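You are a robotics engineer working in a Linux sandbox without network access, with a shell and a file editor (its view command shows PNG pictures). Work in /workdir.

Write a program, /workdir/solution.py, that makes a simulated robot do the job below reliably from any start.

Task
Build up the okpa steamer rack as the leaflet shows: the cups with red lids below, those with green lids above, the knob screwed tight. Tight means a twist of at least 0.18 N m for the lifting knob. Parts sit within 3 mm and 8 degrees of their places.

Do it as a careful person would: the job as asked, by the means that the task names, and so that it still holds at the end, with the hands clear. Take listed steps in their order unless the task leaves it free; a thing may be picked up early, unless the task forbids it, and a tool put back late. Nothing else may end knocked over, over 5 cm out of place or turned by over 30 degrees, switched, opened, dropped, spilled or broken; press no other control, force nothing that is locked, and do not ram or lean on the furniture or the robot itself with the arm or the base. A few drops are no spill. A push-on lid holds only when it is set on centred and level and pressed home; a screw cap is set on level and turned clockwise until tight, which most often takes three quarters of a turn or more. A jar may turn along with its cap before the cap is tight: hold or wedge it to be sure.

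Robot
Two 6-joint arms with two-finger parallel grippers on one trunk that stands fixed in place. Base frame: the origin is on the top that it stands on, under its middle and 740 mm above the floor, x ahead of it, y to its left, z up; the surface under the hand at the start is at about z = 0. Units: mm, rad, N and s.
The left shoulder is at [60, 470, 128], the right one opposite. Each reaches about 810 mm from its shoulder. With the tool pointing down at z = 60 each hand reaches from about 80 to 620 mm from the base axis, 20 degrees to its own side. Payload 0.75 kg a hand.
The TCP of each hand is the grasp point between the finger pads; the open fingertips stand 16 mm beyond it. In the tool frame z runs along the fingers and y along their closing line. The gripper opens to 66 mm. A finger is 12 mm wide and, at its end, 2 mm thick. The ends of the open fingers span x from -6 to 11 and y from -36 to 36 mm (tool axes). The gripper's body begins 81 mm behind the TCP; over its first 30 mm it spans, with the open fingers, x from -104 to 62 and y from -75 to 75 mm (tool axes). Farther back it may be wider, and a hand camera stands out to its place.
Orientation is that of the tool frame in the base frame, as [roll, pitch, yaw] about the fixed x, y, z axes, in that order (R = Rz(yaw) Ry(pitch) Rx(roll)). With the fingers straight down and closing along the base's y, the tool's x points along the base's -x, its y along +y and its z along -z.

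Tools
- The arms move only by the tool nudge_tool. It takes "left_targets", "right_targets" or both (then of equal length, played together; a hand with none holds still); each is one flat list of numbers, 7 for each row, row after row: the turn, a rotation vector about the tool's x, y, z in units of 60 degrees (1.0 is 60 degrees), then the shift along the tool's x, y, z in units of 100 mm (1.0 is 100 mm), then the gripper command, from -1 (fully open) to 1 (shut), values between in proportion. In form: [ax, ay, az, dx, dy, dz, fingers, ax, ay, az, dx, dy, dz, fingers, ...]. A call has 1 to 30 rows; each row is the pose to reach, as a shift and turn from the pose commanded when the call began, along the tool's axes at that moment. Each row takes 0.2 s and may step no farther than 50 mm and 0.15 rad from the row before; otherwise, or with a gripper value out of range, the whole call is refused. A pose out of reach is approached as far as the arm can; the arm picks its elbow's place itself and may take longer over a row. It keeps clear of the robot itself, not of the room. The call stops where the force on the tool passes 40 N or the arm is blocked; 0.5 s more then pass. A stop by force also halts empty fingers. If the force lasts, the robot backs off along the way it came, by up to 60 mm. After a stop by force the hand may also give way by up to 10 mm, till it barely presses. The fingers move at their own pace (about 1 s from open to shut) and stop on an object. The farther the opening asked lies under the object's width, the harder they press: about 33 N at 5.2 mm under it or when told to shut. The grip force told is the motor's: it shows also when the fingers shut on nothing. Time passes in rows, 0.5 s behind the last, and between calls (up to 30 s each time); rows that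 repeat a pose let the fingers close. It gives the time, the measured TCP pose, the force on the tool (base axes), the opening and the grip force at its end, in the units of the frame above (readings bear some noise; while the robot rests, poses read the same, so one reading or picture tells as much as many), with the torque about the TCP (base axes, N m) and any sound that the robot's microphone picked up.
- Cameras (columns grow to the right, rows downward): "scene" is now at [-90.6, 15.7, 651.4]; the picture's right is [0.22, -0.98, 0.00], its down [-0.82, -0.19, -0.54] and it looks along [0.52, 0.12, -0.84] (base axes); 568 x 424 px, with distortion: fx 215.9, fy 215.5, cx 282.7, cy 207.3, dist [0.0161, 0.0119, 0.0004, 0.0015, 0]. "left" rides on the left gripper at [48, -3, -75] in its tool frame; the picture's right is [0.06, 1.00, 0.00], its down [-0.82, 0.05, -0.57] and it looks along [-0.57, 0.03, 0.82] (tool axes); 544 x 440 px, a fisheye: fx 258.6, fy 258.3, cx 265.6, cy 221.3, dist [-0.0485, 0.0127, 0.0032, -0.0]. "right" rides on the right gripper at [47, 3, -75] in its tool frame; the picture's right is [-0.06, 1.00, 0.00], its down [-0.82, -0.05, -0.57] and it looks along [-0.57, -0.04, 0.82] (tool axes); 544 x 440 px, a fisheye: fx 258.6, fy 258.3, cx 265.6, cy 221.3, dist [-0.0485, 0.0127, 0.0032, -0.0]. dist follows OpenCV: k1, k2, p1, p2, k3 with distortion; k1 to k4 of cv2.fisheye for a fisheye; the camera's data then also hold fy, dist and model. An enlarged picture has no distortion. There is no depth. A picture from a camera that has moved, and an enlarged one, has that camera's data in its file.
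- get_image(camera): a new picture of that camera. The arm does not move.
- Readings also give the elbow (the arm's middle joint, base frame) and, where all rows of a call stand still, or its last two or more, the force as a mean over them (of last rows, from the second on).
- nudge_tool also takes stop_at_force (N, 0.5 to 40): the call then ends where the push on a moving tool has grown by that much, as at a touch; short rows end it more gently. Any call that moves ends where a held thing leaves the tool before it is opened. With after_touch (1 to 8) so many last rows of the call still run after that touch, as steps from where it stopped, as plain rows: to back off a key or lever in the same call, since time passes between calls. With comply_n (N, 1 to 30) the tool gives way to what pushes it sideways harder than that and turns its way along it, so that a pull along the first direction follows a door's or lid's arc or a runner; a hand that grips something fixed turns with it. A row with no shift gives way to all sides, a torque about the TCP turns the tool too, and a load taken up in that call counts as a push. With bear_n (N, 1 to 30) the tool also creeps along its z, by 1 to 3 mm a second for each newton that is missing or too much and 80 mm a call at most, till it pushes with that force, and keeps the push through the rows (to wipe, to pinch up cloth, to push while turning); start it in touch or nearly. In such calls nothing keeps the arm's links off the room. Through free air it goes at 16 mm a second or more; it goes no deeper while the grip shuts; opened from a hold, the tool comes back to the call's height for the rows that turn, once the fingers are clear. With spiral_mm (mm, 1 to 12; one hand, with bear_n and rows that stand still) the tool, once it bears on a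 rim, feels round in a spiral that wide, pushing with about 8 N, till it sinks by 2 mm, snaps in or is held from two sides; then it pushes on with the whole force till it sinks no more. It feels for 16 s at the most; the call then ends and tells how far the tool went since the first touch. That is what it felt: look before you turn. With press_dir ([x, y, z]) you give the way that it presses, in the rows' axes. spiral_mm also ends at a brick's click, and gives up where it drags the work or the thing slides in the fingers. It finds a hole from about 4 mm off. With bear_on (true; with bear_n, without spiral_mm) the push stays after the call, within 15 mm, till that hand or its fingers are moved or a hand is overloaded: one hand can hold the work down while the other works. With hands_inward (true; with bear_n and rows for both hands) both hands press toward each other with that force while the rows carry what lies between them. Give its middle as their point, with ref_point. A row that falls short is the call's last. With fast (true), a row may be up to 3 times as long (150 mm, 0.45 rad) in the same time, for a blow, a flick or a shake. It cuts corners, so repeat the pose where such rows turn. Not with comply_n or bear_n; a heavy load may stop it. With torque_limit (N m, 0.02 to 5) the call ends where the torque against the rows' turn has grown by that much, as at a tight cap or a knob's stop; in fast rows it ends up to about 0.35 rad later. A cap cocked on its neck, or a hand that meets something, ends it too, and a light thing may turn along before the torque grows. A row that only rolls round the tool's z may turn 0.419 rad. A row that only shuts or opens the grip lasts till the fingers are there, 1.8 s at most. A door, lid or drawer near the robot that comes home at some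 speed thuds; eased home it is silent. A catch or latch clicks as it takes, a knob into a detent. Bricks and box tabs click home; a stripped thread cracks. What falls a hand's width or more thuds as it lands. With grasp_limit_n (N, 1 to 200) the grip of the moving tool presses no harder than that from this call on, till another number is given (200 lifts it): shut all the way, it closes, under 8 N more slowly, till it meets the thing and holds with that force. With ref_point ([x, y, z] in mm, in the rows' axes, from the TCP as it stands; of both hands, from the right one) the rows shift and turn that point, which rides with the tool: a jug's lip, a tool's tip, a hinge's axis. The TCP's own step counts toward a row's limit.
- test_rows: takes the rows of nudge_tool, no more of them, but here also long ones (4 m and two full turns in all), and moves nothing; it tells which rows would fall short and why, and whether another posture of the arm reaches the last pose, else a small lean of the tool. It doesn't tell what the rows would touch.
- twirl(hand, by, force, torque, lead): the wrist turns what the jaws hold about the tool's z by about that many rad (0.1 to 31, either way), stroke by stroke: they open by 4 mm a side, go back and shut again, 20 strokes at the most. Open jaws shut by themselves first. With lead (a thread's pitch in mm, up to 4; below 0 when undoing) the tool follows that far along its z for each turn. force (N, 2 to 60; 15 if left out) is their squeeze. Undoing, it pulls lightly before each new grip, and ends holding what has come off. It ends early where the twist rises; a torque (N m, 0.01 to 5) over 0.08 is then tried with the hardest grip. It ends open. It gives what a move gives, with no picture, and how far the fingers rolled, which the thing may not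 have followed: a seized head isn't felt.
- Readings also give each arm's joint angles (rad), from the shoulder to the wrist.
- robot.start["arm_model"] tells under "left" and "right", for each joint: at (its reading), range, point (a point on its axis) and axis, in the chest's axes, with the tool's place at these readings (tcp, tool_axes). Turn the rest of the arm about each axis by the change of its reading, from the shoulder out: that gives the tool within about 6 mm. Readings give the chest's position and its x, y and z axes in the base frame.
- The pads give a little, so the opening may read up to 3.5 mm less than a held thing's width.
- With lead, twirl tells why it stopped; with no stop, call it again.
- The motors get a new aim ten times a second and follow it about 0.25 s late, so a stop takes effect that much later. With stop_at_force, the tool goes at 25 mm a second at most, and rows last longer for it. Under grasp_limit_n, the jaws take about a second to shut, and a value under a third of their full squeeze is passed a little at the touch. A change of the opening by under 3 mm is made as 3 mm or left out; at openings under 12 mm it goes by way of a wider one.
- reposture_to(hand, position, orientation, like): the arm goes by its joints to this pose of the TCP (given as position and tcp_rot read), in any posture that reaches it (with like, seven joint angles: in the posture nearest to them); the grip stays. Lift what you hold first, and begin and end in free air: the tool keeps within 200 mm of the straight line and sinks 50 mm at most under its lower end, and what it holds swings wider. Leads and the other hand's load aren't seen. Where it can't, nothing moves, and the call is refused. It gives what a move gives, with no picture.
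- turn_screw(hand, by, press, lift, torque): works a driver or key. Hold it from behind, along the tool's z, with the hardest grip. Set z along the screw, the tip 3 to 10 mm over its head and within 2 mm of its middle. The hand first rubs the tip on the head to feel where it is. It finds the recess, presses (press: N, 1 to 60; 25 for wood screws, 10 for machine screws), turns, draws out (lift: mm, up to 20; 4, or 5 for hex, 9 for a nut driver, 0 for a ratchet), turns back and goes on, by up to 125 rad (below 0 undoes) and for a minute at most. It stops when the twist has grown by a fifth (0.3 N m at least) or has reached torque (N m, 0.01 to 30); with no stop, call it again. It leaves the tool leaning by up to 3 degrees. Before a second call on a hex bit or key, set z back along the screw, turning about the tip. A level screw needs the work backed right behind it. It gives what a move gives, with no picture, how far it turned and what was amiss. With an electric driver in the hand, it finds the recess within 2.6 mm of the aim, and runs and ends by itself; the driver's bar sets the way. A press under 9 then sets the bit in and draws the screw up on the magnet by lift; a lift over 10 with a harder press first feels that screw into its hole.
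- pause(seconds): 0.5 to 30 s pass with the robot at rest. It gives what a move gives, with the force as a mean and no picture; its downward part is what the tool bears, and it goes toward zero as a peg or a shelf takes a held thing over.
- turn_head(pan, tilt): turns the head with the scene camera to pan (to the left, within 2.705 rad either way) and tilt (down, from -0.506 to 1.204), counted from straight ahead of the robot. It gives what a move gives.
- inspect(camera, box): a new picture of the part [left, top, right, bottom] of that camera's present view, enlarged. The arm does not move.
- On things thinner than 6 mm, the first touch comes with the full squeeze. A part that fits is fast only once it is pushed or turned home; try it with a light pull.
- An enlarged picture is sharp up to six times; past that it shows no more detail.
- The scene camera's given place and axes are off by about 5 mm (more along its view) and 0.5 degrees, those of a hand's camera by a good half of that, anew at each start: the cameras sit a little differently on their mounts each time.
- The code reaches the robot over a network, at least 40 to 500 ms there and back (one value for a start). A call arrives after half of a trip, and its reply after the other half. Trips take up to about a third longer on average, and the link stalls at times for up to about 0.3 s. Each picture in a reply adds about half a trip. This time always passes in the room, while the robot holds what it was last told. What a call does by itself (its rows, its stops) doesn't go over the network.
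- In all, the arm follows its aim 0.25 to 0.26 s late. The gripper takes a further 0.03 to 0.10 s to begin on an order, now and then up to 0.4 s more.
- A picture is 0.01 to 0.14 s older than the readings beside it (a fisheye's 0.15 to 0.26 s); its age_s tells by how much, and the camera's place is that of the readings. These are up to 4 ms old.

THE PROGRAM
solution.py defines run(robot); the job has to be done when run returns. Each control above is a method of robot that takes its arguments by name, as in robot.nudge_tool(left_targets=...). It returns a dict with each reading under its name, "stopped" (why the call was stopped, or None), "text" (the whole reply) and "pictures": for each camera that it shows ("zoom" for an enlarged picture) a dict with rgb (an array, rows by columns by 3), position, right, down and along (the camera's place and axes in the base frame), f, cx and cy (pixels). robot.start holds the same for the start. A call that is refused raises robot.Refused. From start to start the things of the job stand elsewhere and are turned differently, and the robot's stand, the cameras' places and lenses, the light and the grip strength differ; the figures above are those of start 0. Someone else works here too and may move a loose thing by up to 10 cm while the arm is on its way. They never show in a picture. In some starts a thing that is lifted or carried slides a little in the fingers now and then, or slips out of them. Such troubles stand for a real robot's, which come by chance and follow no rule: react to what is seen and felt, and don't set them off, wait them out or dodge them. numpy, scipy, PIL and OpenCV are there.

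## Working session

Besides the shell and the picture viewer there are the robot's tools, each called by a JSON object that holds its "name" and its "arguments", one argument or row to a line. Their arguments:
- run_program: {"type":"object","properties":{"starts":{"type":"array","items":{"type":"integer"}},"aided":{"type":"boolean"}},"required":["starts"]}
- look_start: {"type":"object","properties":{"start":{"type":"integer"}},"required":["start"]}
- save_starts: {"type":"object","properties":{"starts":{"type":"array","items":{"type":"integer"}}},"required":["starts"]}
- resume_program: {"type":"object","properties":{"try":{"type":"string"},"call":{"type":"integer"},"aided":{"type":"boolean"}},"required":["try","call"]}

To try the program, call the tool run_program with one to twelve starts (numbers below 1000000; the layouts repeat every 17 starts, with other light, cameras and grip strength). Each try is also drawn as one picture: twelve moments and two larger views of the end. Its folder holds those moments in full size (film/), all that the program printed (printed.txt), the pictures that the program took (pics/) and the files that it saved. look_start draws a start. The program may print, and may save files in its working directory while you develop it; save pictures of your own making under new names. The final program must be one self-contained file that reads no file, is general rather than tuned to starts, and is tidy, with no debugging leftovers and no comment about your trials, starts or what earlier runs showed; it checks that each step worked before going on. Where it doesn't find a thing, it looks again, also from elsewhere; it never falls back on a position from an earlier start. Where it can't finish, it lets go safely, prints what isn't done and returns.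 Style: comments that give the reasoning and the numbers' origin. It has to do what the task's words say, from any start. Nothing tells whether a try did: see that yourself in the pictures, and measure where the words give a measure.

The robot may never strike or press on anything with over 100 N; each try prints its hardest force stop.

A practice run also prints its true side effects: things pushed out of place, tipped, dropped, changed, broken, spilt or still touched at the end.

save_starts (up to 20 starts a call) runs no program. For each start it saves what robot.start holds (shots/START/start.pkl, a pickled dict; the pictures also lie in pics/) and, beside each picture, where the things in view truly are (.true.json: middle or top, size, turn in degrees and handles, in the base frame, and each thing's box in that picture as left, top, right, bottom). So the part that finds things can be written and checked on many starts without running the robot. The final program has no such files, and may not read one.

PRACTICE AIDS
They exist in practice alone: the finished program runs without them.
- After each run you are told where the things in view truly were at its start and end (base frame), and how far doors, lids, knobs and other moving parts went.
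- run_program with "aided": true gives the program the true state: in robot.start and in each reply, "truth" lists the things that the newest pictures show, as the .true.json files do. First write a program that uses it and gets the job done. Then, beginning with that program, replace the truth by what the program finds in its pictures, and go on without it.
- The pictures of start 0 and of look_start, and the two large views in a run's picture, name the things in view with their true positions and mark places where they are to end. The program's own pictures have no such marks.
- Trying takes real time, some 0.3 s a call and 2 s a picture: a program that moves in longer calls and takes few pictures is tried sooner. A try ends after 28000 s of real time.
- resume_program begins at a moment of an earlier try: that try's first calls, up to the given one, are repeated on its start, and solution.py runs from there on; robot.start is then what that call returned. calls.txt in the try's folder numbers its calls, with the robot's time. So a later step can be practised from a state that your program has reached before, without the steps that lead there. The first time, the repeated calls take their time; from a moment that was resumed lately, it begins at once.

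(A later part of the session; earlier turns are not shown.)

```bash
cd /workdir && grep -E "TAKE|PRINT|SEEN|STOP|ACCEPT" runs/038_start139/say.txt | cut -c1-250; echo; awk -F'[][]' '$2>=505 && $2<=640' runs/038_start140/say.txt | cut -c1-250
```

```text
[152] SEEN missing ['sleeve'] sightings [7, 6] t(451,-278,23) t(425,490,24) s(257,126,79) r(268,-100,33) r(218,586,35) r(498,89,24) r(110,318,24) g(112,-21,26) g(221,451,34) g(141,-239,26) g(379,269,27 t75) k(405,-58,18)
[152] TAKE tier left cost 3.6 at [[425.6 490.6   9.1] | tilt 0.01,-0.04 hd 0.1] lean 45 t 137 real 612 cpu 131
[186] ACCEPT? tier 0.92 [[0.5 0.3 0.7] | tilt 0.18,0.11 hd 90.2]
[190] TAKE red cup right cost 2.3 at [[ 268.6 -100.4    7.8] | tilt -0.08,0.06 hd 141.3] lean 30 t 218 real 697 cpu 139
[227] ACCEPT? red cup 0.96 [[-0.1  0.5 -0.3] | tilt 0.28,-0.78 hd -120.0]
[231] TAKE red cup left cost 2.5 at [[110.4 318.9  -1.4] | tilt -0.29,-0.31 hd -133.5] lean -15 t 278 real 780 cpu 149
[264] ACCEPT? red cup 0.73 [[-0.3  0.5 -0.8] | tilt -0.12,0.07 hd -135.0]
[265] TAKE red cup left cost 2.5 at [[219.  586.8   9.9] | tilt -0.17,0.06 hd 160.9] lean 15 t 356 real 859 cpu 155
[275] STOP nudge_tool stopped in row 7 (left hand): the held thing left the tool; the commanded pose is now the measured one
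[275] PRINT Looking again: the left arm stopped short: stopped in row 7 (left hand): the held thing left the tool; the commanded pose is now the measured one.
[318] SEEN missing ['sleeve'] sightings [7, 7] t(451,-278,23) s(257,126,79) r(497,89,24) g(112,-21,26) g(221,451,34) g(141,-239,26) g(379,269,27 t75) k(405,-58,18) r(157,618,26 t75)
[324] TAKE red cup left cost 3.3 at [[497.9  89.6  -1.4] | tilt 0.02,0.17 hd 84.4] lean 30 t 413 real 962 cpu 175
[350] ACCEPT? red cup 0.81 [[0.  0.2 0. ] | tilt -0.28,-0.31 hd 60.0]
[410] TAKE red cup left cost 13.4 at [[182.6 617.9  19.9] | tilt -55.44,2.35 hd 177.6] lean -75 t 441 real 1081 cpu 197
[432] TAKE red cup left cost 3.4 at [[123.9 146.   19.5] | tilt -55.36,1.19 hd 178.8] lean -30 t 491 real 1122 cpu 198
[458] ACCEPT? red cup 1.00 [[-0.2  0.4 -0.3] | tilt 0.03,-0.54 hd -60.0]
[458] PRINT Looking again: no sleeve is to be seen.
[614] SEEN missing ['sleeve'] sightings [7, 7] t(451,-278,23) s(258,126,78) g(112,-20,26) g(221,451,33) g(141,-239,26) g(379,269,27 t75) k(405,-58,18)
[614] TAKE green cup left cost 6.6 at [[379.6 294.9  20.7] | tilt -0.70,-55.38 hd -90.7] lean 55 t 616 real 1657 cpu 317
[635] TAKE sleeve left cost 9.8 at [[432.7 260.   13.9] | tilt -0.30,57.29 hd 90.3] lean 55 t 752 real 1709 cpu 319
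[673] ACCEPT? sleeve 0.92 [[0.3 0.2 0.3] | tilt 0.07,0.24 hd 164.8]
[673] TAKE tier right cost 3.9 at [[ 451.5 -278.5    8.6] | tilt -0.03,-0.08 hd 84.2] lean 45 t 710 real 1826 cpu 325
[721] ACCEPT? tier 0.95 [[ 0.4 -0.   0.2] | tilt -0.06,-0.09 hd -0.7]
[725] TAKE green cup left cost 1.3 at [[113.7 -20.8   0.8] | tilt -2.04,-0.38 hd -169.5] lean 0 t 807 real 1987 cpu 336
[752] ACCEPT? green cup 0.99 [[ 1.   0.2 -1.5] | tilt 0.05,0.23 hd 15.0]
[756] TAKE green cup left cost 1.6 at [[ 98.7 145.9  -0.3] | tilt -0.82,0.15 hd 169.7] lean 15 t 897 real 2039 cpu 343
[782] ACCEPT? green cup 0.96 [[-0.8  0.  -0.2] | tilt 0.61,0.01 hd -15.0]
[786] TAKE green cup left cost 1.8 at [[222.  451.8   8. ] | tilt -0.11,-0.40 hd -104.9] lean 0 t 927 real 2094 cpu 350
[826] ACCEPT? green cup 1.00 [[ 0.7  0.6 -0.4] | tilt 0.38,-0.25 hd 0.0]
[827] TAKE green cup right cost 3.1 at [[ 141.8 -239.8    0.6] | tilt -0.38,0.00 hd 179.3] lean 45 t 870 real 2212 cpu 361
[856] ACCEPT? green cup 0.95 [[-1.   0.4  0.4] | tilt 0.57,0.14 hd -60.0]
[856] TAKE knob right cost 4.4 at [[405.3 -58.7   4. ] | tilt -0.18,0.03 hd 171.7] lean 45 t 1010 real 2278 cpu 368
[888] ACCEPT? knob 0.93 [[-0.3 -0.1 -0.4] | tilt 0.03,-0.08 hd 15.0]
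[944] PRINT The rack is built and its knob is tight.
[944] PRINT real 2942 cpu 381

[508] look r drift [ 0.7 -1.5  0.6] [-0.1 -0.  -0. ] | knob 0.77 by [-0.3 -0.7  0.1] [ 0.   0.  -0.2]
[511] look r drift [ 0.3 -2.3  0.3] [-0.1  0.  -0. ] | knob 0.73 by [-0.   0.3 -0. ] [-0.  -0.   0.1]
[516] look r drift [0. 0. 0.] [ 0.  0. -0.] | load 0.74 by [-1.6  0.2 -0.6] [ 0.  -0.   0.1]
[516] width 34.4
[520] look r drift [-1.3 -0.1 -1.2] [ 0.4 -0.1  0.4] | stand 0.94 by [ 0.3  0.  -0.3] [-0.  -0.1  0. ] hd 0.7 askew -0.3 true  | load 0.55 by [ 0.9 -0.7 -4.8] [ 0.   0.4 -0.5]
[522] dip 7 -> 9.0 [[ -0.6   0.9 168.9] | tilt 0.99,0.97 hd -74.9] [-1.9, -3.6, 3.2]
[524] look r drift [-2.4  0.4 -1.5] [ 0.2 -0.1  0.3] | stand 0.94 by [-0.1 -0.   0.1] [ 0. -0.  0.] hd 0.7 askew -0.2 true  | load 0.53 by [-0.2 -0.8  3.7] [-0.4  0.4 -0.7]
[524] PRINT Looking again: the rack or the knob over it is not where it was.
[537] SEEN missing [] sightings [7, 7] s(327,48,78) k(333,-470,249 t44)
[542] look r drift [-1.5 -0.  -1.4] [ 0.1 -0.1  0.2] | stand 0.94 by [-0.  -0.1  0.1] [-0.1  0.  -0. ] hd 0.8 askew -0.3 true  | load 0.48 by [-1.  -1.   1.1] [ 0.   0.1 -0.3]
[542] PRINT Looking again: the rack or the knob over it is not where it was.
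[554] SEEN missing [] sightings [7, 7] s(327,48,78) k(334,-472,249 t44)
[560] look r drift [-1.8 -1.3 -0.5] [-0.   0.1  0. ] | load 0.46 by [-1.2  1.5  1.6] [-0.1 -0.3 -0. ]
[565] look r drift [-2.8  3.2  0.2] [ 0.2  0.2 -0.1] | knob 0.61 by [ 1.9  2.2 -0.7] [ 0.   0.1 -1.1]
[565] PRINT Looking again: the knob did not stay where it was set down.
[578] SEEN missing [] sightings [7, 7] s(327,48,78) k(111,-120,16 t90)
[578] TAKE knob right cost 6.8 at [[  97.6 -120.8   16.8] | tilt 57.28,1.34 hd -178.7] lean -45 t 670 real 1593 cpu 170
[584] look r drift [-2.4  3.6 -0.6] [ 0.2  0.1 -0. ] | knob 0.59 by [ 3.1  2.6 -2.4] [ 0.  -0.   0.8]
[587] look r drift [0.  3.1 0.9] [ 0.1  0.  -0. ] | knob 0.53 by [ 0.  -0.1 -0.2] [ 0. -0. -0.]
[594] PRINT Looking again: the knob is no longer where it was.
[609] SEEN missing [] sightings [7, 7] s(327,48,78) k(110,-119,18)
[609] TAKE knob right cost 5.0 at [[ 111.  -119.8    4.3] | tilt -0.16,0.10 hd 148.0] lean 45 t 704 real 1667 cpu 187
[614] look r drift [-0.5  0.1  2.4] [-0.  0. -0.] | knob 0.95 by [ 1.7 -2.4 -4.8] [ 0. -0.  0.]
[617] look r drift [-0.8  1.2  0.7] [ 0. -0. -0.] | knob 0.93 by [-0.5  0.6 -0.5] [-0.  0. -0.]
[622] look r drift [-0.3  1.1 -0.4] [-0.  0.  0.] | load 0.91 by [-1.1  1.6 -0.2] [-0.3 -0.   0.3]
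[622] width 34.4
[626] look r drift [ 0.9 -0.3 -0.3] [-0.2 -0.1 -0.2] | stand 0.92 by [-0.1 -0.2  0.3] [-0.   0.1 -0.1] hd 0.7 askew -0.2 true  | load 0.99 by [-0.1 -1.5  0.2] [ 0.3  0.2 -0.1]
[628] dip 7 -> 8.0 [[  1.5   0.6 170.1] | tilt 0.32,1.16 hd -29.8] [-1.0, -6.4, 0.3]
[630] look r drift [ 1.1 -0.6 -0.4] [-0.2 -0.1 -0.2] | stand 0.93 by [-0.   0.1  0.2] [ 0. -0. -0.] hd 0.7 askew -0.2 true  | load 0.97 by [ 0.1 -0.7  0. ] [0.2 0.2 0.1]
[632] trim 2 [0.9 0.5] [ 0.1 -0.1 -0. ] -> [0.2 0. ] [-0.1  0.1 -0. ]
[634] look r drift [ 1.  -0.3 -0.6] [-0.2 -0.1 -0.2] | stand 0.92 by [-0.1 -0.   0. ] [-0.  0. -0.] hd 0.7 askew -0.2 true  | load 0.96 by [0.1 0.  0.1] [0.2 0.  0.1]
[635] dip 8 -> 8.9 [[  1.3   0.4 160.9] | tilt -0.18,0.36 hd -30.3] [-0.3, -2.5, 0.1]
[636] trim 1 [1.2 0.4] [-0.1 -0.3  0.3] -> [0.6 0. ] [-0.1  0.   0.2]
[637] dip 8 -> 6.9 [[ -0.2  -0.8 154. ] | tilt -0.01,-0.21 hd -30.1] [-1.4, -7.3, 0.0]
```

```bash
cd /workdir && ls && wc -l src/*.py solution.py && ls runs | tail -20
```

```text
dev
mont.py
pics
runs
shots
solution.py
src
start0
    94 src/a_geometry.py
   207 src/b_shapes.py
   342 src/c_vision.py
   279 src/d_arm.py
   330 src/e_room.py
   246 src/f_plan.py
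   327 src/g_job.py
  1974 solution.py
  3799 total
036_start125
036_start126
036_start127
036_start128
036_start129
036_start130
036_start132
037_start122
038_start131
038_start133
038_start134
038_start135
038_start136
038_start137
038_start138
038_start139
038_start140
038_start141
038_start142
038_start146
```

```bash
cd /workdir && cat src/g_job.py
```

```text
# --------------------------------------------------------------------- job

# Postures for Arm.posture. Parked, a hand hides none of the table from the scene camera.
# The lookouts pass over all the parts, and move every joint well, so that its zero can be told from the others'.
PARK = (0, 270, 260, 0, 0)
LOOKOUTS = [(10, 300, 230, 0, 0), (5, 380, 190, 10, 80), (30, 330, 220, -10, -90), (55, 420, 240, 15, -100),
            (60, 450, 230, 35, 0), (62, 440, 235, 0, 110), (80, 280, 210, -5, 50), (20, 350, 190, 30, 0),
            (45, 480, 240, 20, 0)]
PITCH = 1.0     # of the stud's thread
STROKE = 4.6    # leaves the wrist, which turns 6.1 in all, room for the last twist
SNUG = .12      # the twist that shows the knob to be down; it runs down its thread with less than 0.1
TWIST = .35     # well over the 0.18 asked, as friction blurs the reading; and under the 0.5 that the rack stands unheld


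def parked(arm, q):
    return abs(q - arm.posture(*PARK)).max() < .1


class Job:
    def __init__(self, robot):
        self.robot, self.room = robot, Room(robot)
        self.tight = False

    def travel(self, arm, q):
        """Takes an arm through the air to q, with the other one parked. A tight way goes by its own parking place."""
        if not parked(arm, q):
            for other in self.room.arms:
                if other is not arm:
                    self.park(other)
            if len(arm.sightings) >= 5 and self.room.levelled:
                self.room.check_rack()
        arm.rise()
        spare, way = way_to(self.room, arm, q)
        if spare < 0 and not parked(arm, q):
            self.park(arm)
            spare, way = way_to(self.room, arm, q)
        if spare < -10:
            raise Trouble(f'there is no free way for the {arm.name} arm')
        arm.hover = None
        arm.follow(way, rest=3)
        if abs(arm.q - q).max() > 1.2 * DEG:    # more than friction explains: the commanded pose is not as reckoned
            arm.resume()
            arm.follow([q])
        arm.hover = arm.tool(q)

    def park(self, arm):
        if not parked(arm, arm.q):
            self.travel(arm, arm.posture(*PARK))

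    def tour(self, arm, wanted):
        """Looks round with a hand's camera, till the arm is calibrated and no wanted part is missing."""
        room = self.room
        for lookout in LOOKOUTS:
            calibrated = len(arm.sightings) >= 7
            if calibrated and not set(wanted) & set(room.missing()):
                break
            if way_to(room, arm, arm.posture(*lookout))[0] < 0:
                continue
            self.travel(arm, arm.posture(*lookout))
            view = room.hand_view(arm)
            if not calibrated:
                covariance = locate(view, wide(room.things))
                if covariance is None:
                    continue
                arm.learn(view.pose, covariance)
            room.search(plan_view([view]), [view])
        if not parked(arm, arm.q):
            self.park(arm)
            room.survey()       # the tour took a while

    def look_over(self):
        """Finds out how things stand: at the start, and after anything went wrong."""
        room = self.room
        for arm in sorted(room.arms, key=lambda arm: -abs(arm.q - arm.posture(*PARK)).max()):
            arm.note(self.robot.pause(seconds=1))       # fingers that lost their part have shut by now
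            if arm.load and arm.width < width_in(arm.load, arm.grip) - 6:
                room.things.remove(arm.load)
                arm.load = None
            if not arm.load and arm.opening == 0:
                arm.jaws(min(arm.width + 20, OPEN))
            self.park(arm)
            arm.command = None      # nothing is taken on trust, not even this
        room.doubtful = []
        room.survey()
        for arm in room.arms:
            if not room.rack:
                self.tour(arm, ['stand'])
        if not room.rack:
            room.settle_for('stand')
        if not room.levelled:
            room.set_level()
        for arm in room.arms:
            if not any(arm.load for arm in room.arms):
                self.tour(arm, [room.next_kind()] if len(room.rack) > 1 else PARTS)
            if len(arm.sightings) < 5:
                raise Trouble(f'the {arm.name} hand has not seen enough to be calibrated')

    def take(self, move):
        room, arm, thing, hold = self.room, move.arm, move.thing, HOLDS[move.thing.kind]
        thing.pose = thing.origin = move.start
        arm.opening = hold.opening
        self.travel(arm, arm.joints(backed(thing.pose @ move.grip, rise_for(room, thing.pose))))
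        for height, doubt in ((32, 3), (0, .7)):
            drift = room.look(arm, thing, doubt)
            if thing.support < room.enough():
                room.things.remove(thing)
                room.gone.append(thing.middle)
                arm.rise()
                view = room.hand_view(arm)      # it may have gone where the rack hides it from the scene camera
                room.search(plan_view([view]), [view])
                raise Trouble(f'the {thing.kind} is no longer where it was')
            goal = backed(drift @ thing.pose @ move.grip, height)
            arm.follow(arm.line(goal, 12))
        arm.trim(goal, 1.5)
        arm.jaws(0, hold.force)
        if abs(arm.width - width_in(thing, move.grip)) > 4:
            raise Trouble(f'the fingers closed to {arm.width:.0f} mm on the {thing.kind}')
        arm.load, arm.grip = thing, move.grip
        arm.rise()
        room.look(arm, thing, 2)

    def sight(self, arm):
        """Measures the load against the rack; returns the pose of what is to hold it."""
        room = self.room
        room.look(arm, arm.load, rack=True)
        if not room.rack_shows() or arm.load.support < room.enough() - .15:     # the fingers shade it
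            raise Trouble(f'the rack or the {arm.load.kind} over it is not where it was')
        return room.carrier().pose

    def thread(self, arm, seat, narrows, through):
        """Gets the load over the stud, by dips. It must be truest at the height narrows, and get below through."""
        def height():
            return (inv(self.room.rack[0].pose) @ arm.load.pose)[2, 3]

        entry = lifted(seat, narrows - seat[2, 3])
        entered = arm.joints(self.sight(arm) @ entry @ arm.grip)
        arm.follow(arm.arc(arm.dipped(entered, narrows - STUD_TOP - 21), stride=5))     # 21 mm over the stud
        arm.dip(7)      # this takes up the shoulder's play, which shakes the other joints loose
        for _ in range(3):
            if arm.trim(self.sight(arm) @ entry @ arm.grip, .8):
                break
        # Where it catches, it is slid about under the dip's light push: 8 mm press with some 12 N.
        for x, y, turn in ((0, 0, 0), (0, 0, 0), (1.5, 0, 3), (-1.5, 0, -3), (0, 1.5, 3), (0, -1.5, -3)):
            aim = pose((x, y, 0), (0, 0, turn * DEG)) @ entry @ arm.grip
            while height() > through:
                arm.trim(self.room.rack[0].pose @ aim, .8)
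                if arm.dip(8) < 2.5:
                    break
            if height() <= through:
                return
            self.sight(arm)
        raise Trouble(f'the {arm.load.kind} does not go onto the rod')

    def lower(self, arm, goal):
        """Lowers the load till it rests."""
        for _ in range(3):
            arm.follow(arm.line(lifted(goal, -2) @ arm.grip, 6))
            if (arm.load.pose - goal)[2, 3] < 1.5:
                break

    def square_up(self, arm):
        """A tier has 3 degrees of play either way, which is 3 mm at its cups. The cup in the fingers turns it true."""
        for _ in range(3):
            tier = self.sight(arm)
            askew = wrap(heading(inv(self.room.rack[0].pose) @ tier), np.pi / 2)
            if abs(askew) < .7 * DEG:
                break
            arm.trim(pose(askew * np.cross((arm.load.pose - tier)[:3, 3], Z)) @ arm.tool(), .5)

    def let_go(self, arm, goal):
        thing, arm.load = arm.load, None
        thing.pose = goal
        arm.jaws(HOLDS[thing.kind].opening)
        arm.rise()

    def put_in(self, arm, goal):
        """Puts the load into its place in the rack."""
        room, thing, carrier = self.room, arm.load, self.room.carrier()
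        seat = inv(carrier.pose) @ goal
        self.travel(arm, arm.joints(lifted(goal, rise_for(room, goal)) @ arm.grip))
        if thing.kind == 'knob':
            self.thread(arm, seat, STUD_TOP, THREAD_TOP + 4)
        elif on_rod(room, goal):
            self.thread(arm, seat, ROD_TOP, SQUARE_TOP - 3)
        else:
            arm.follow(arm.line(self.sight(arm) @ lifted(seat, CUP_SHOULDER + 12) @ arm.grip, 12))
            arm.trim(self.sight(arm) @ lifted(seat, CUP_SHOULDER + 12) @ arm.grip, 2)
        if carrier.kind == 'tier':
            # A cup is not pressed down, or the opening fingers would land on the tier and drag it round.
            self.lower(arm, carrier.pose @ lifted(seat, 3))
            self.square_up(arm)
        else:
            self.lower(arm, carrier.pose @ seat)
        self.let_go(arm, carrier.pose @ seat)
        room.look(arm, thing, 1, rack=True)
        if not room.accept(thing):
            raise Trouble(f'the {thing.kind} does not sit in its place')

    def put_down(self, arm, goals=()):
        """Sets the load down outside the rack: at one of the goals, or else wherever it can."""
        room, thing = self.room, arm.load
        goal = plan_put(room, arm, goals)
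        if goal is None:
            goal = plan_put(room, arm, [thing.origin, *rests(room, thing, any_way=True)])
        if goal is None:
            raise Trouble(f'there is no place to set the {thing.kind} down')
        self.travel(arm, arm.joints(backed(goal @ arm.grip, rise_for(room, goal))))
        room.look(arm, thing)
        self.lower(arm, goal)
        self.let_go(arm, goal)
        room.look(arm, thing, 2)
        if thing.support < room.enough():
            raise Trouble(f'the {thing.kind} did not stay where it was set down')

    def add_part(self):
        """Moves one part: into the rack if it can."""
        room = self.room
        arm, goals = next((arm for arm in room.arms if arm.load), None), ()
        if arm is None:
            if not room.loose_parts(room.next_kind()):
                room.settle_for(room.next_kind())
            move = plan_next(room, room.setbacks)
            self.take(move)
            arm, goals = move.arm, move.goals
        elif room.setbacks % 2 == 0:        # a second failure with this grip: the part is better taken anew
            return self.put_down(arm)
        goal = plan_put(room, arm, room.places()) if arm.load.kind == room.next_kind() else None
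        if goal is None:
            self.put_down(arm, goals)
        else:
            self.put_in(arm, goal)

    def straddle(self, arm):
        """Sets the open fingers round the knob, along its axis. They lean only as far as the reach demands."""
        room = self.room

        def tool(height, lean):
            at = place(room.rack[-1].pose, (ROD_TOP + 24 + height - room.rack[-1].seat[2, 3]) * Z)[0]
            x, y, _ = at - arm.foot[:3, 3]
            return pose(at, np.arctan2(y, x) * Z) @ about(Y, -lean * DEG) @ DOWN

        leans = [lean for lean in range(0, 12, 2) if stretch(arm, arm.joints(tool(0, lean))) < REACH]
        if not leans:
            raise Trouble('the knob is too far off to be turned')
        arm.opening = HOLDS['knob'].opening
        self.travel(arm, arm.joints(tool(45, leans[0] + 10)))
        for height in (18, 0):
            drift = room.look(arm, rack=True)
            if not room.rack_shows():
                raise Trouble('the rack is not where it was')
            goal = drift @ tool(height, leans[0] + height / 4.5)
            arm.follow(arm.line(goal, 6))
        arm.trim(goal, 1)

    def stroke(self, arm, angle):
        """Grips the knob anew and turns it, clockwise if angle is positive. Tells whether it met resistance."""
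        knob = self.room.rack[-1]
        arm.jaws(48)
        arm.roll(-angle / 2 - arm.q[5])
        arm.jaws(0, 15 if angle > 0 else 200)
        before = arm.q[5]
        resists = arm.roll(angle, .2, torque_limit=SNUG if angle > 0 else 2 * TWIST)
        knob.seat[2, 3] = np.clip(knob.seat[2, 3] - PITCH * (arm.q[5] - before) / (2 * np.pi), ROD_TOP, THREAD_TOP)
        return resists

    def knob_is_down(self, arm):
        room, knob = self.room, self.room.rack[-1]
        room.look(arm, rack=True)
        knob.seat[2, 3] = (inv(room.rack[0].pose) @ knob.pose)[2, 3]
        return room.rack_shows() and knob.seat[2, 3] < ROD_TOP + 1.5

    def tighten(self):
        """Runs the knob down its six turns, sees that it bears on the hub, and only then twists it hard."""
        room = self.room
        arm = min(room.arms, key=lambda arm: norm((room.rack[0].pose - arm.foot)[:2, 3]))
        self.straddle(arm)
        if not any(self.stroke(arm, STROKE) and self.knob_is_down(arm) for _ in range(12)):
            for _ in range(int((THREAD_TOP - room.rack[-1].seat[2, 3]) / PITCH * 2 * np.pi / STROKE) + 1):
                self.stroke(arm, -STROKE)       # it may have started askew; undone, it settles on the stud anew
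            raise Trouble('the knob does not run down')
        arm.jaws(0)
        twisted = arm.roll(.7, .03, torque_limit=TWIST - .03 * min(room.setbacks, 4))
        arm.jaws(48)
        arm.roll(-arm.q[5])
        if not twisted:
            raise Trouble('the knob, the rack or the grip gave way before the twist was reached')
        self.tight = True

    def work(self):
        unsure = True
        for _ in range(60):     # 13 steps, and a good allowance for detours and second tries
            try:
                if unsure:
                    self.look_over()
                    unsure = False
                if self.room.next_kind():
                    self.add_part()
                elif not self.tight:
                    self.tighten()
                else:
                    for arm in self.room.arms:
                        self.park(arm)
                    return self.room.check_rack()
            except (Trouble, self.robot.Refused) as trouble:
                print(f'Looking again: {trouble}.')
                unsure = True
                self.room.setbacks += 1
                if self.room.setbacks > 8:
                    return

    def leave(self):
        """Lets go safely and takes the hands clear."""
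        for arm in self.room.arms:
            try:
                if arm.load:
                    self.put_down(arm)
                self.park(arm)
            except (Trouble, self.robot.Refused) as trouble:
                print(f'The {arm.name} hand could not be cleared: {trouble}.')


def run(robot):
    job = Job(robot)
    job.work()
    job.leave()
    left = job.room.lacking() + ['tightening the knob'] * (not job.tight)
    print('Not done: ' + ', '.join(left) + '.' if left else 'The rack is built and its knob is tight.')
```

```bash
cd /workdir && cat src/e_room.py
```

```text
# -------------------------------------------------------------------- room

PARTS = {'tier': 2, 'stand': 1, 'red cup': 4, 'green cup': 4, 'knob': 1, 'sleeve': 1}      # the easiest to find first
ORDER = ['tier'] + ['red cup'] * 4 + ['sleeve', 'tier'] + ['green cup'] * 4 + ['knob']      # as on the leaflet
FOUND = .85     # the support that a new find needs: other edges in the room reach 0.8 by chance


def wide(things):
    """The parts whose size in a picture tells how far off they are: all but the knob and the sleeve."""
    return [thing for thing in things if thing.shape.radius > 20]


def loose(thing, spread, rise=None):
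    """The freedom of a part that lies about, in mm and degrees. The knob's ribbed outline doesn't tell its lean."""
    return alone(thing, spread, (.5 if thing.kind == 'knob' else spread) * DEG, rise, spread * DEG)


def distant(thing):
    """The freedom of a part that is seen from afar: a small one keeps its height."""
    return loose(thing, 4, None if wide([thing]) else .7)


def gripped(thing, tool, spread):
    """The freedom of a part in the fingers: it slides along the pads and swings between them."""
    swing, tight = .5 if thing.kind == 'knob' else 1.5 * spread, min(spread, 1)
    return Freedom([thing], tool, [spread, tight, spread, tight * DEG, swing * DEG, tight * DEG])


class Room:
    """Where the parts are, by the cameras. rack lists the stand and what is built on it so far."""

    def __init__(self, robot):
        self.robot = robot
        self.arms = [Arm(robot, name) for name in ('left', 'right')]
        self.scene = robot.start['pictures']['scene']
        self.level = np.eye(4)      # from the scene camera's reported frame to the world
        self.levelled = False
        self.things, self.rack = [], []
        self.doubtful = []          # finds that fit too poorly to be counted
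        self.gone = []              # places where a hand did not find its part
        self.plan = None            # the latest plan view
        self.setbacks = 0           # since the rack last grew

    def enough(self):
        """The support that shows a part to be where it is expected; one that has gone leaves under 0.5.

        Shade or glare may keep it low however often it is measured, so less is asked after each setback.
        """
        return max(.7 - .04 * self.setbacks, .54)

    def fixtures(self):
        return FIXTURES + [piece for arm in self.arms for piece in arm.footing()]

    def missing(self):
        return [kind for kind, count in PARTS.items() if sum(t.kind == kind for t in self.things) < count]

    def lacking(self):
        """The parts that are not in the rack, in their order."""
        kinds = list(ORDER)
        for thing in self.rack[1:]:
            kinds.remove(thing.kind)
        return kinds

    def next_kind(self):
        """What goes in next, or None. Once the upper tier is on, there is no way to the lower one's holes."""
        kinds = self.lacking()
        return next((kind for kind in kinds if kind != 'red cup' or 'tier' in kinds), None)

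    def loose_parts(self, kind=None):
        held = [arm.load for arm in self.arms]
        return [thing for thing in self.things if thing not in self.rack + held and kind in (None, thing.kind)]

    def top_plate(self):
        return [thing for thing in self.rack if thing.kind in ('stand', 'tier')][-1]

    def carrier(self):
        """What will hold the next part."""
        return self.top_plate() if 'cup' in self.next_kind() else self.rack[0]

    def places(self):
        """The free places in the rack for the next part."""
        if self.next_kind() == 'knob':
            return [self.rack[0].pose @ pose(THREAD_TOP * Z)]
        if self.next_kind() in ('tier', 'sleeve'):
            height = COLLAR + sum(thing.shape.height for thing in self.rack if thing.kind in ('tier', 'sleeve'))
            return [self.rack[0].pose @ pose(height * Z)]
        holes = [self.top_plate().pose @ pose((x, y, PLATE - CUP_SHOULDER)) for x, y, _ in HOLES]
        return [hole for hole in holes if all(norm((thing.pose - hole)[:3, 3]) > 20 for thing in self.rack)]

    def accept(self, thing):
        """Counts a part to the rack if it was seen in one of the free places. Tells whether it was."""
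        for goal in self.places() if thing.kind == self.next_kind() else ():
            off = inv(goal) @ thing.pose
            # A part that isn't home rests at least 5 mm higher, or leans.
            if thing.support > self.enough() and norm(off[:2, 3]) < 4 and abs(off[2, 3]) < 3 and tilt(off) < 6 * DEG:
                thing.pose = goal @ about(Z, heading(off))      # the parts fit closer than the cameras measure
                thing.carrier = self.carrier()
                thing.seat = inv(thing.carrier.pose) @ thing.pose
                self.rack.append(thing)
                self.rack.sort(key=lambda part: part.kind == 'knob')        # it stays last, if a cup is put back
                self.setbacks, self.doubtful = 0, []
                return True
        return False

    def free_spots(self):
        """Places on the bare table, the roomiest first. The boards' wood is told from its grey by red minus blue."""
        r, g, b = np.moveaxis(cv2.blur(self.plan.rgb, (5, 5)), -1, 0)
        rows, columns = np.mgrid[:r.shape[0], :r.shape[1]]
        ground = np.dstack([TABLE[1, 0] - GRAIN * rows, TABLE[1, 1] - GRAIN * columns, 0 * rows + 20])
        bare = (r - b < .1 * (r + g + b)) & (ground[..., 0] > 30) & (abs(ground[..., 1]) < 400)
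        for fixture in self.fixtures():
            bare &= fixture.distance(ground) > 0
        for thing in self.things:
            footprint = norm((thing.skin - thing.middle)[:, :2], axis=1).max()
            bare &= norm((ground - thing.middle)[..., :2], axis=-1) > footprint
        for arm in self.arms:       # the hand needs more room by an arm's foot than a part does
            bare &= norm((ground - arm.foot[:3, 3])[..., :2], axis=-1) > 150
        return peaks(self.plan, depth_in(bare), 45, 50)

    def zoom(self, points):
        """An enlarged view of these points from the scene camera; 96 pixels give its sharpest enlargement."""
        uv = View(self.scene, self.level @ camera_pose(self.scene)).pixels(points)
        whole = np.array(self.scene['rgb'].shape[1::-1])
        size = np.clip(np.ptp(uv, axis=0) + 12, (96, 72), whole)
        corner = np.clip((uv.min(0) + uv.max(0) - size) / 2, 0, whole - size)
        box = np.r_[corner, corner + size].astype(int).tolist()
        picture = self.robot.inspect(camera='scene', box=box)['pictures']['zoom']
        blockers = [piece for arm in self.arms for piece in arm.blockers()]
        return View(picture, self.level @ camera_pose(picture), blockers)

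    def hand_view(self, arm):
        picture = self.robot.get_image(camera=arm.name)['pictures'][arm.name]
        return View(picture, arm.eye(arm.q), arm.blockers())

    def together(self, *added):
        """The rack's freedoms: it slides on the table, its top plate turns, its cups have some play, its knob sinks.

        First it is set level and true again, so that the errors of many fits don't add up.
        """
        stand, top = self.rack[0].pose, self.top_plate()
        flat = pose((*stand[:2, 3], 0), heading(stand) * Z)
        for thing in (*self.rack, *added):
            thing.pose = flat @ inv(stand) @ thing.pose
        for thing in self.rack[1:]:
            if thing is top:
                thing.seat = pose(thing.seat[:3, 3], heading(inv(flat) @ thing.pose) * Z)
            thing.pose = thing.carrier.pose @ thing.seat
        return [Freedom([*self.rack, *added], flat, [4, 4, .7, .15 * DEG, .15 * DEG, .4 * DEG]),
                Freedom([*self.rack[self.rack.index(top):], *added], flat, [0, 0, 0, 0, 0, 3 * DEG]),
                *(loose(thing, .5) for thing in self.rack if 'cup' in thing.kind),
                *(alone(thing, .5, .2 * DEG, rise=2) for thing in self.rack if thing.kind == 'knob')]

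    def vacant(self, thing):
        """Whether a find lies where a part could, clear of the fixtures and of the parts already known."""
        return all(other.distance(thing.middle)[0] > .3 * thing.shape.radius for other in self.things) \
            and all(fixture.distance(thing.middle)[0] > -15 for fixture in self.fixtures())

    def search(self, plan, views=(), floor=BOARD / 2):
        """Adds the missing parts that show in a plan view. Each find must hold up in a closer picture, or in views."""
        def best(kind, spots, others=None):
            found = sorted((guess(plan, kind, floor, *spot, others) for spot in spots), key=lambda pair: -pair[0])
            return [thing for score, thing in found if score > .3 and self.vacant(thing)]

        for kind in self.missing():
            rough = best(kind, spots_for(plan, kind, floor))[:PARTS[kind] + 4]
            for thing in best(kind, [(thing.middle, 15, ways_to_lie(kind)) for thing in rough], self.things):
                self.confirm(thing, views)

    def count(self, thing):
        self.things.append(thing)
        if thing.kind == 'stand':
            self.rack.append(thing)

    def confirm(self, thing, views=()):
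        if thing.kind in self.missing() and self.vacant(thing):
            views = [*views, self.zoom(thing.skin)]
            # The edges of the square rod draw a fit astray, unless it starts with the stand turned about right.
            turns = np.arange(0, 90, 10) * DEG if thing.kind == 'stand' else [0]
            tries = [Thing(thing.shape, thing.pose @ about(Z, turn), thing.kind) for turn in turns]
            for probe, span in itertools.product(tries, (12, 4)):
                fit(views, [probe], [distant(probe)], self.things, span)
            thing = max(tries, key=lambda probe: probe.support)
            turn_over(views, thing, self.things)
            if thing.support > FOUND and thing.shown > .4:
                self.count(thing)
            elif thing.support > self.enough() - .1 and thing.shown > .3:
                self.doubtful.append(thing)

    def settle_for(self, kind):
        """For want of a clear find, counts the best doubtful one; the hand will look at it closely before it grips."""
        def promise(thing):
            return thing.support - sum(norm(thing.middle - at) < 20 for at in self.gone) / 10

        finds = [thing for thing in self.doubtful if thing.kind == kind and self.vacant(thing)]
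        if not finds:
            raise Trouble(f'no {kind} is to be seen')
        self.count(max(finds, key=promise))

    def turn_to_fit(self, group, views, period):
        """Turns a group about the axis of its first member to where it fits best."""
        starts = [thing.pose for thing in group]

        def turned(angle):
            for thing, start in zip(group, starts):
                thing.pose = starts[0] @ about(Z, angle) @ inv(starts[0]) @ start
            return sum(view.match(group, {*self.things, *group}) for view in views)

        turned(max(np.arange(0, period, 4 * DEG), key=turned))

    def rack_shows(self):
        """Whether the last fit saw the rack where it is thought to be."""
        shown = sum(thing.shown for thing in self.rack)
        return shown > .15 and sum(thing.support * thing.shown for thing in self.rack) > self.enough() * shown

    def check_rack(self):
        """A glance at the rack before an arm sets out, as its rod is the one thing that stands high; and at the end."""
        fit([self.zoom(np.vstack([thing.skin for thing in self.rack]))], self.rack, self.together(), self.things, 5)
        if sum(thing.shown for thing in self.rack) > .5 and not self.rack_shows():
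            raise Trouble('the rack has been moved')
        for thing in self.rack:
            if 'cup' in thing.kind and thing.shown > .4 and thing.support < .45:    # an empty hole gives about 0.25
                self.rack.remove(thing)
                raise Trouble(f'a {thing.kind} has left its place')

    def follow_rack(self, plan):
        """Measures the rack. If it was moved, its top plate tells where to, and the rest how it is turned."""
        before = [thing.pose for thing in self.rack]
        for moved_away in (False, True):
            if moved_away:
                top = self.top_plate()
                probe = Thing(top.shape, top.pose)
                for span in (130, 15):
                    align(plan, probe, span)
                shift = probe.pose @ inv(top.pose)
                for thing in self.rack:
                    thing.pose = shift @ thing.pose
            views = [self.zoom(np.vstack([thing.skin for thing in self.rack]))]
            fit(views, self.rack, self.together(), self.things, 12)
            if moved_away or len(self.rack) == 1:
                self.turn_to_fit(self.rack, views, 2 * np.pi)
            fit(views, self.rack, self.together(), self.things, 5)
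            if self.rack_shows():
                return
        for thing, at in zip(self.rack, before):
            thing.pose = at
        raise Trouble('the rack does not show as it was built')

    def seek_in_place(self):
        """Counts the next part to the rack if it sits there after all: it may have slipped home, or shown poorly."""
        kind = self.next_kind()
        for goal in self.places() if kind else ():
            thing = Thing(SHAPES[kind], goal, kind)
            known = [other for other in self.loose_parts(kind) if norm(other.middle - thing.middle) < 25]
            if known or kind in self.missing():
                things, others = [*self.rack, thing], [other for other in self.things if other not in known]
                views = [self.zoom(np.vstack([each.skin for each in things]))]
                for span in (12, 5):        # the rod or the hole leaves it no way to be off but upward
                    fit(views, things, [*self.together(thing), alone(thing, .5, DEG, 3, 3 * DEG)], others, span)
                if (known or thing.support > FOUND) and thing.shown > .3 and self.accept(thing):
                    self.things = others + [thing]
                    return

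    def survey(self):
        """With the arms parked: checks the known parts and seeks the missing ones."""
        xs, ys = np.linspace(*TABLE[:, 0], 3), np.linspace(*TABLE[:, 1], 5)
        tiles = [self.zoom(np.array(list(itertools.product(xs[i:i + 2], ys[j:j + 2], [0]))))
                 for i in range(2) for j in range(4)]
        self.plan = plan_view(tiles)
        if self.levelled:
            self.seek_in_place()
            self.follow_rack(self.plan)
        for thing in self.loose_parts():
            fit(tiles, [thing], [distant(thing)], self.things)
            if thing.support < self.enough() and thing.shown > .3:
                self.things.remove(thing)
        self.search(self.plan)
        if len(self.rack) > 1 and self.next_kind() in self.missing():       # it may have fallen onto the rack
            self.search(self.plan, floor=self.top_plate().pose[2, 3] + PLATE)

    def set_level(self):
        """Levels the world by the parts that stand flat, each on the table or on a board."""
        self.things = wide(self.things)     # the small ones are found anew, at their true height
        flat = [thing for thing in self.things if tilt(thing.pose) < 3 * DEG]
        foot = self.rack[0].pose[:3, 3]

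        def change(x):
            return pose((*foot[:2], x[0]), (x[1], x[2], 0)) @ pose(-foot)

        def misfit(x):
            poses = change(x) @ np.array([thing.pose for thing in flat])
            leans = poses[:, :2, 2] * [[thing.shape.radius] for thing in flat] * 3     # wide parts tell it best
            return np.r_[x[0], wrap(poses[:, 2, 3], BOARD), leans.ravel()]

        self.level = change(least_squares(misfit, np.zeros(3), loss='soft_l1', x_scale=(1, .003, .003)).x)
        for thing in self.things:
            thing.pose = self.level @ thing.pose
        for arm in self.arms:
            arm.sightings = []      # any so far were taken in the old frame
        self.levelled = True
        self.survey()

    def look(self, arm, part=None, doubt=.5, rack=False):
        """Measures a part, the rack or both, in a picture each of the arm's own camera and the scene's.

        The part is expected within doubt (mm and degrees) of where it was.
        Returns the change that takes a pose in the world to the arm's own reckoning of it.
        """
        hand, tool = self.hand_view(arm), arm.tool()
        parts = [part] if part else []
        held = [thing for thing in parts if thing is arm.load]
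        things = self.rack * rack + parts
        views = [hand, self.zoom(np.vstack([thing.skin for thing in things]))]
        freedoms = [Freedom([hand, *held], pose(tool[:3, 3]), [2] * 3 + [.4 * DEG] * 3)]
        freedoms += self.together(*[thing for thing in parts if thing not in held]) if rack else []

        def own(spread):
            return [gripped(thing, tool, spread) if held else loose(thing, spread) for thing in parts]

        fit(views, things, freedoms + own(doubt), self.things, 16)
        guesses = [] if held or rack else [on_floor(hand, part, floor, self.things) for floor in (0, BOARD)]
        if part and refit(views, part, own, self.things, guesses):
            fit(views, things, freedoms + own(1), self.things, 5)
        upturned = part and turn_over(views, part, self.things)
        if held:
            arm.grip = inv(part.pose) @ tool
        if upturned:
            raise Trouble('the knob is the other way up')
        return arm.eye(arm.q) @ inv(hand.pose)
```

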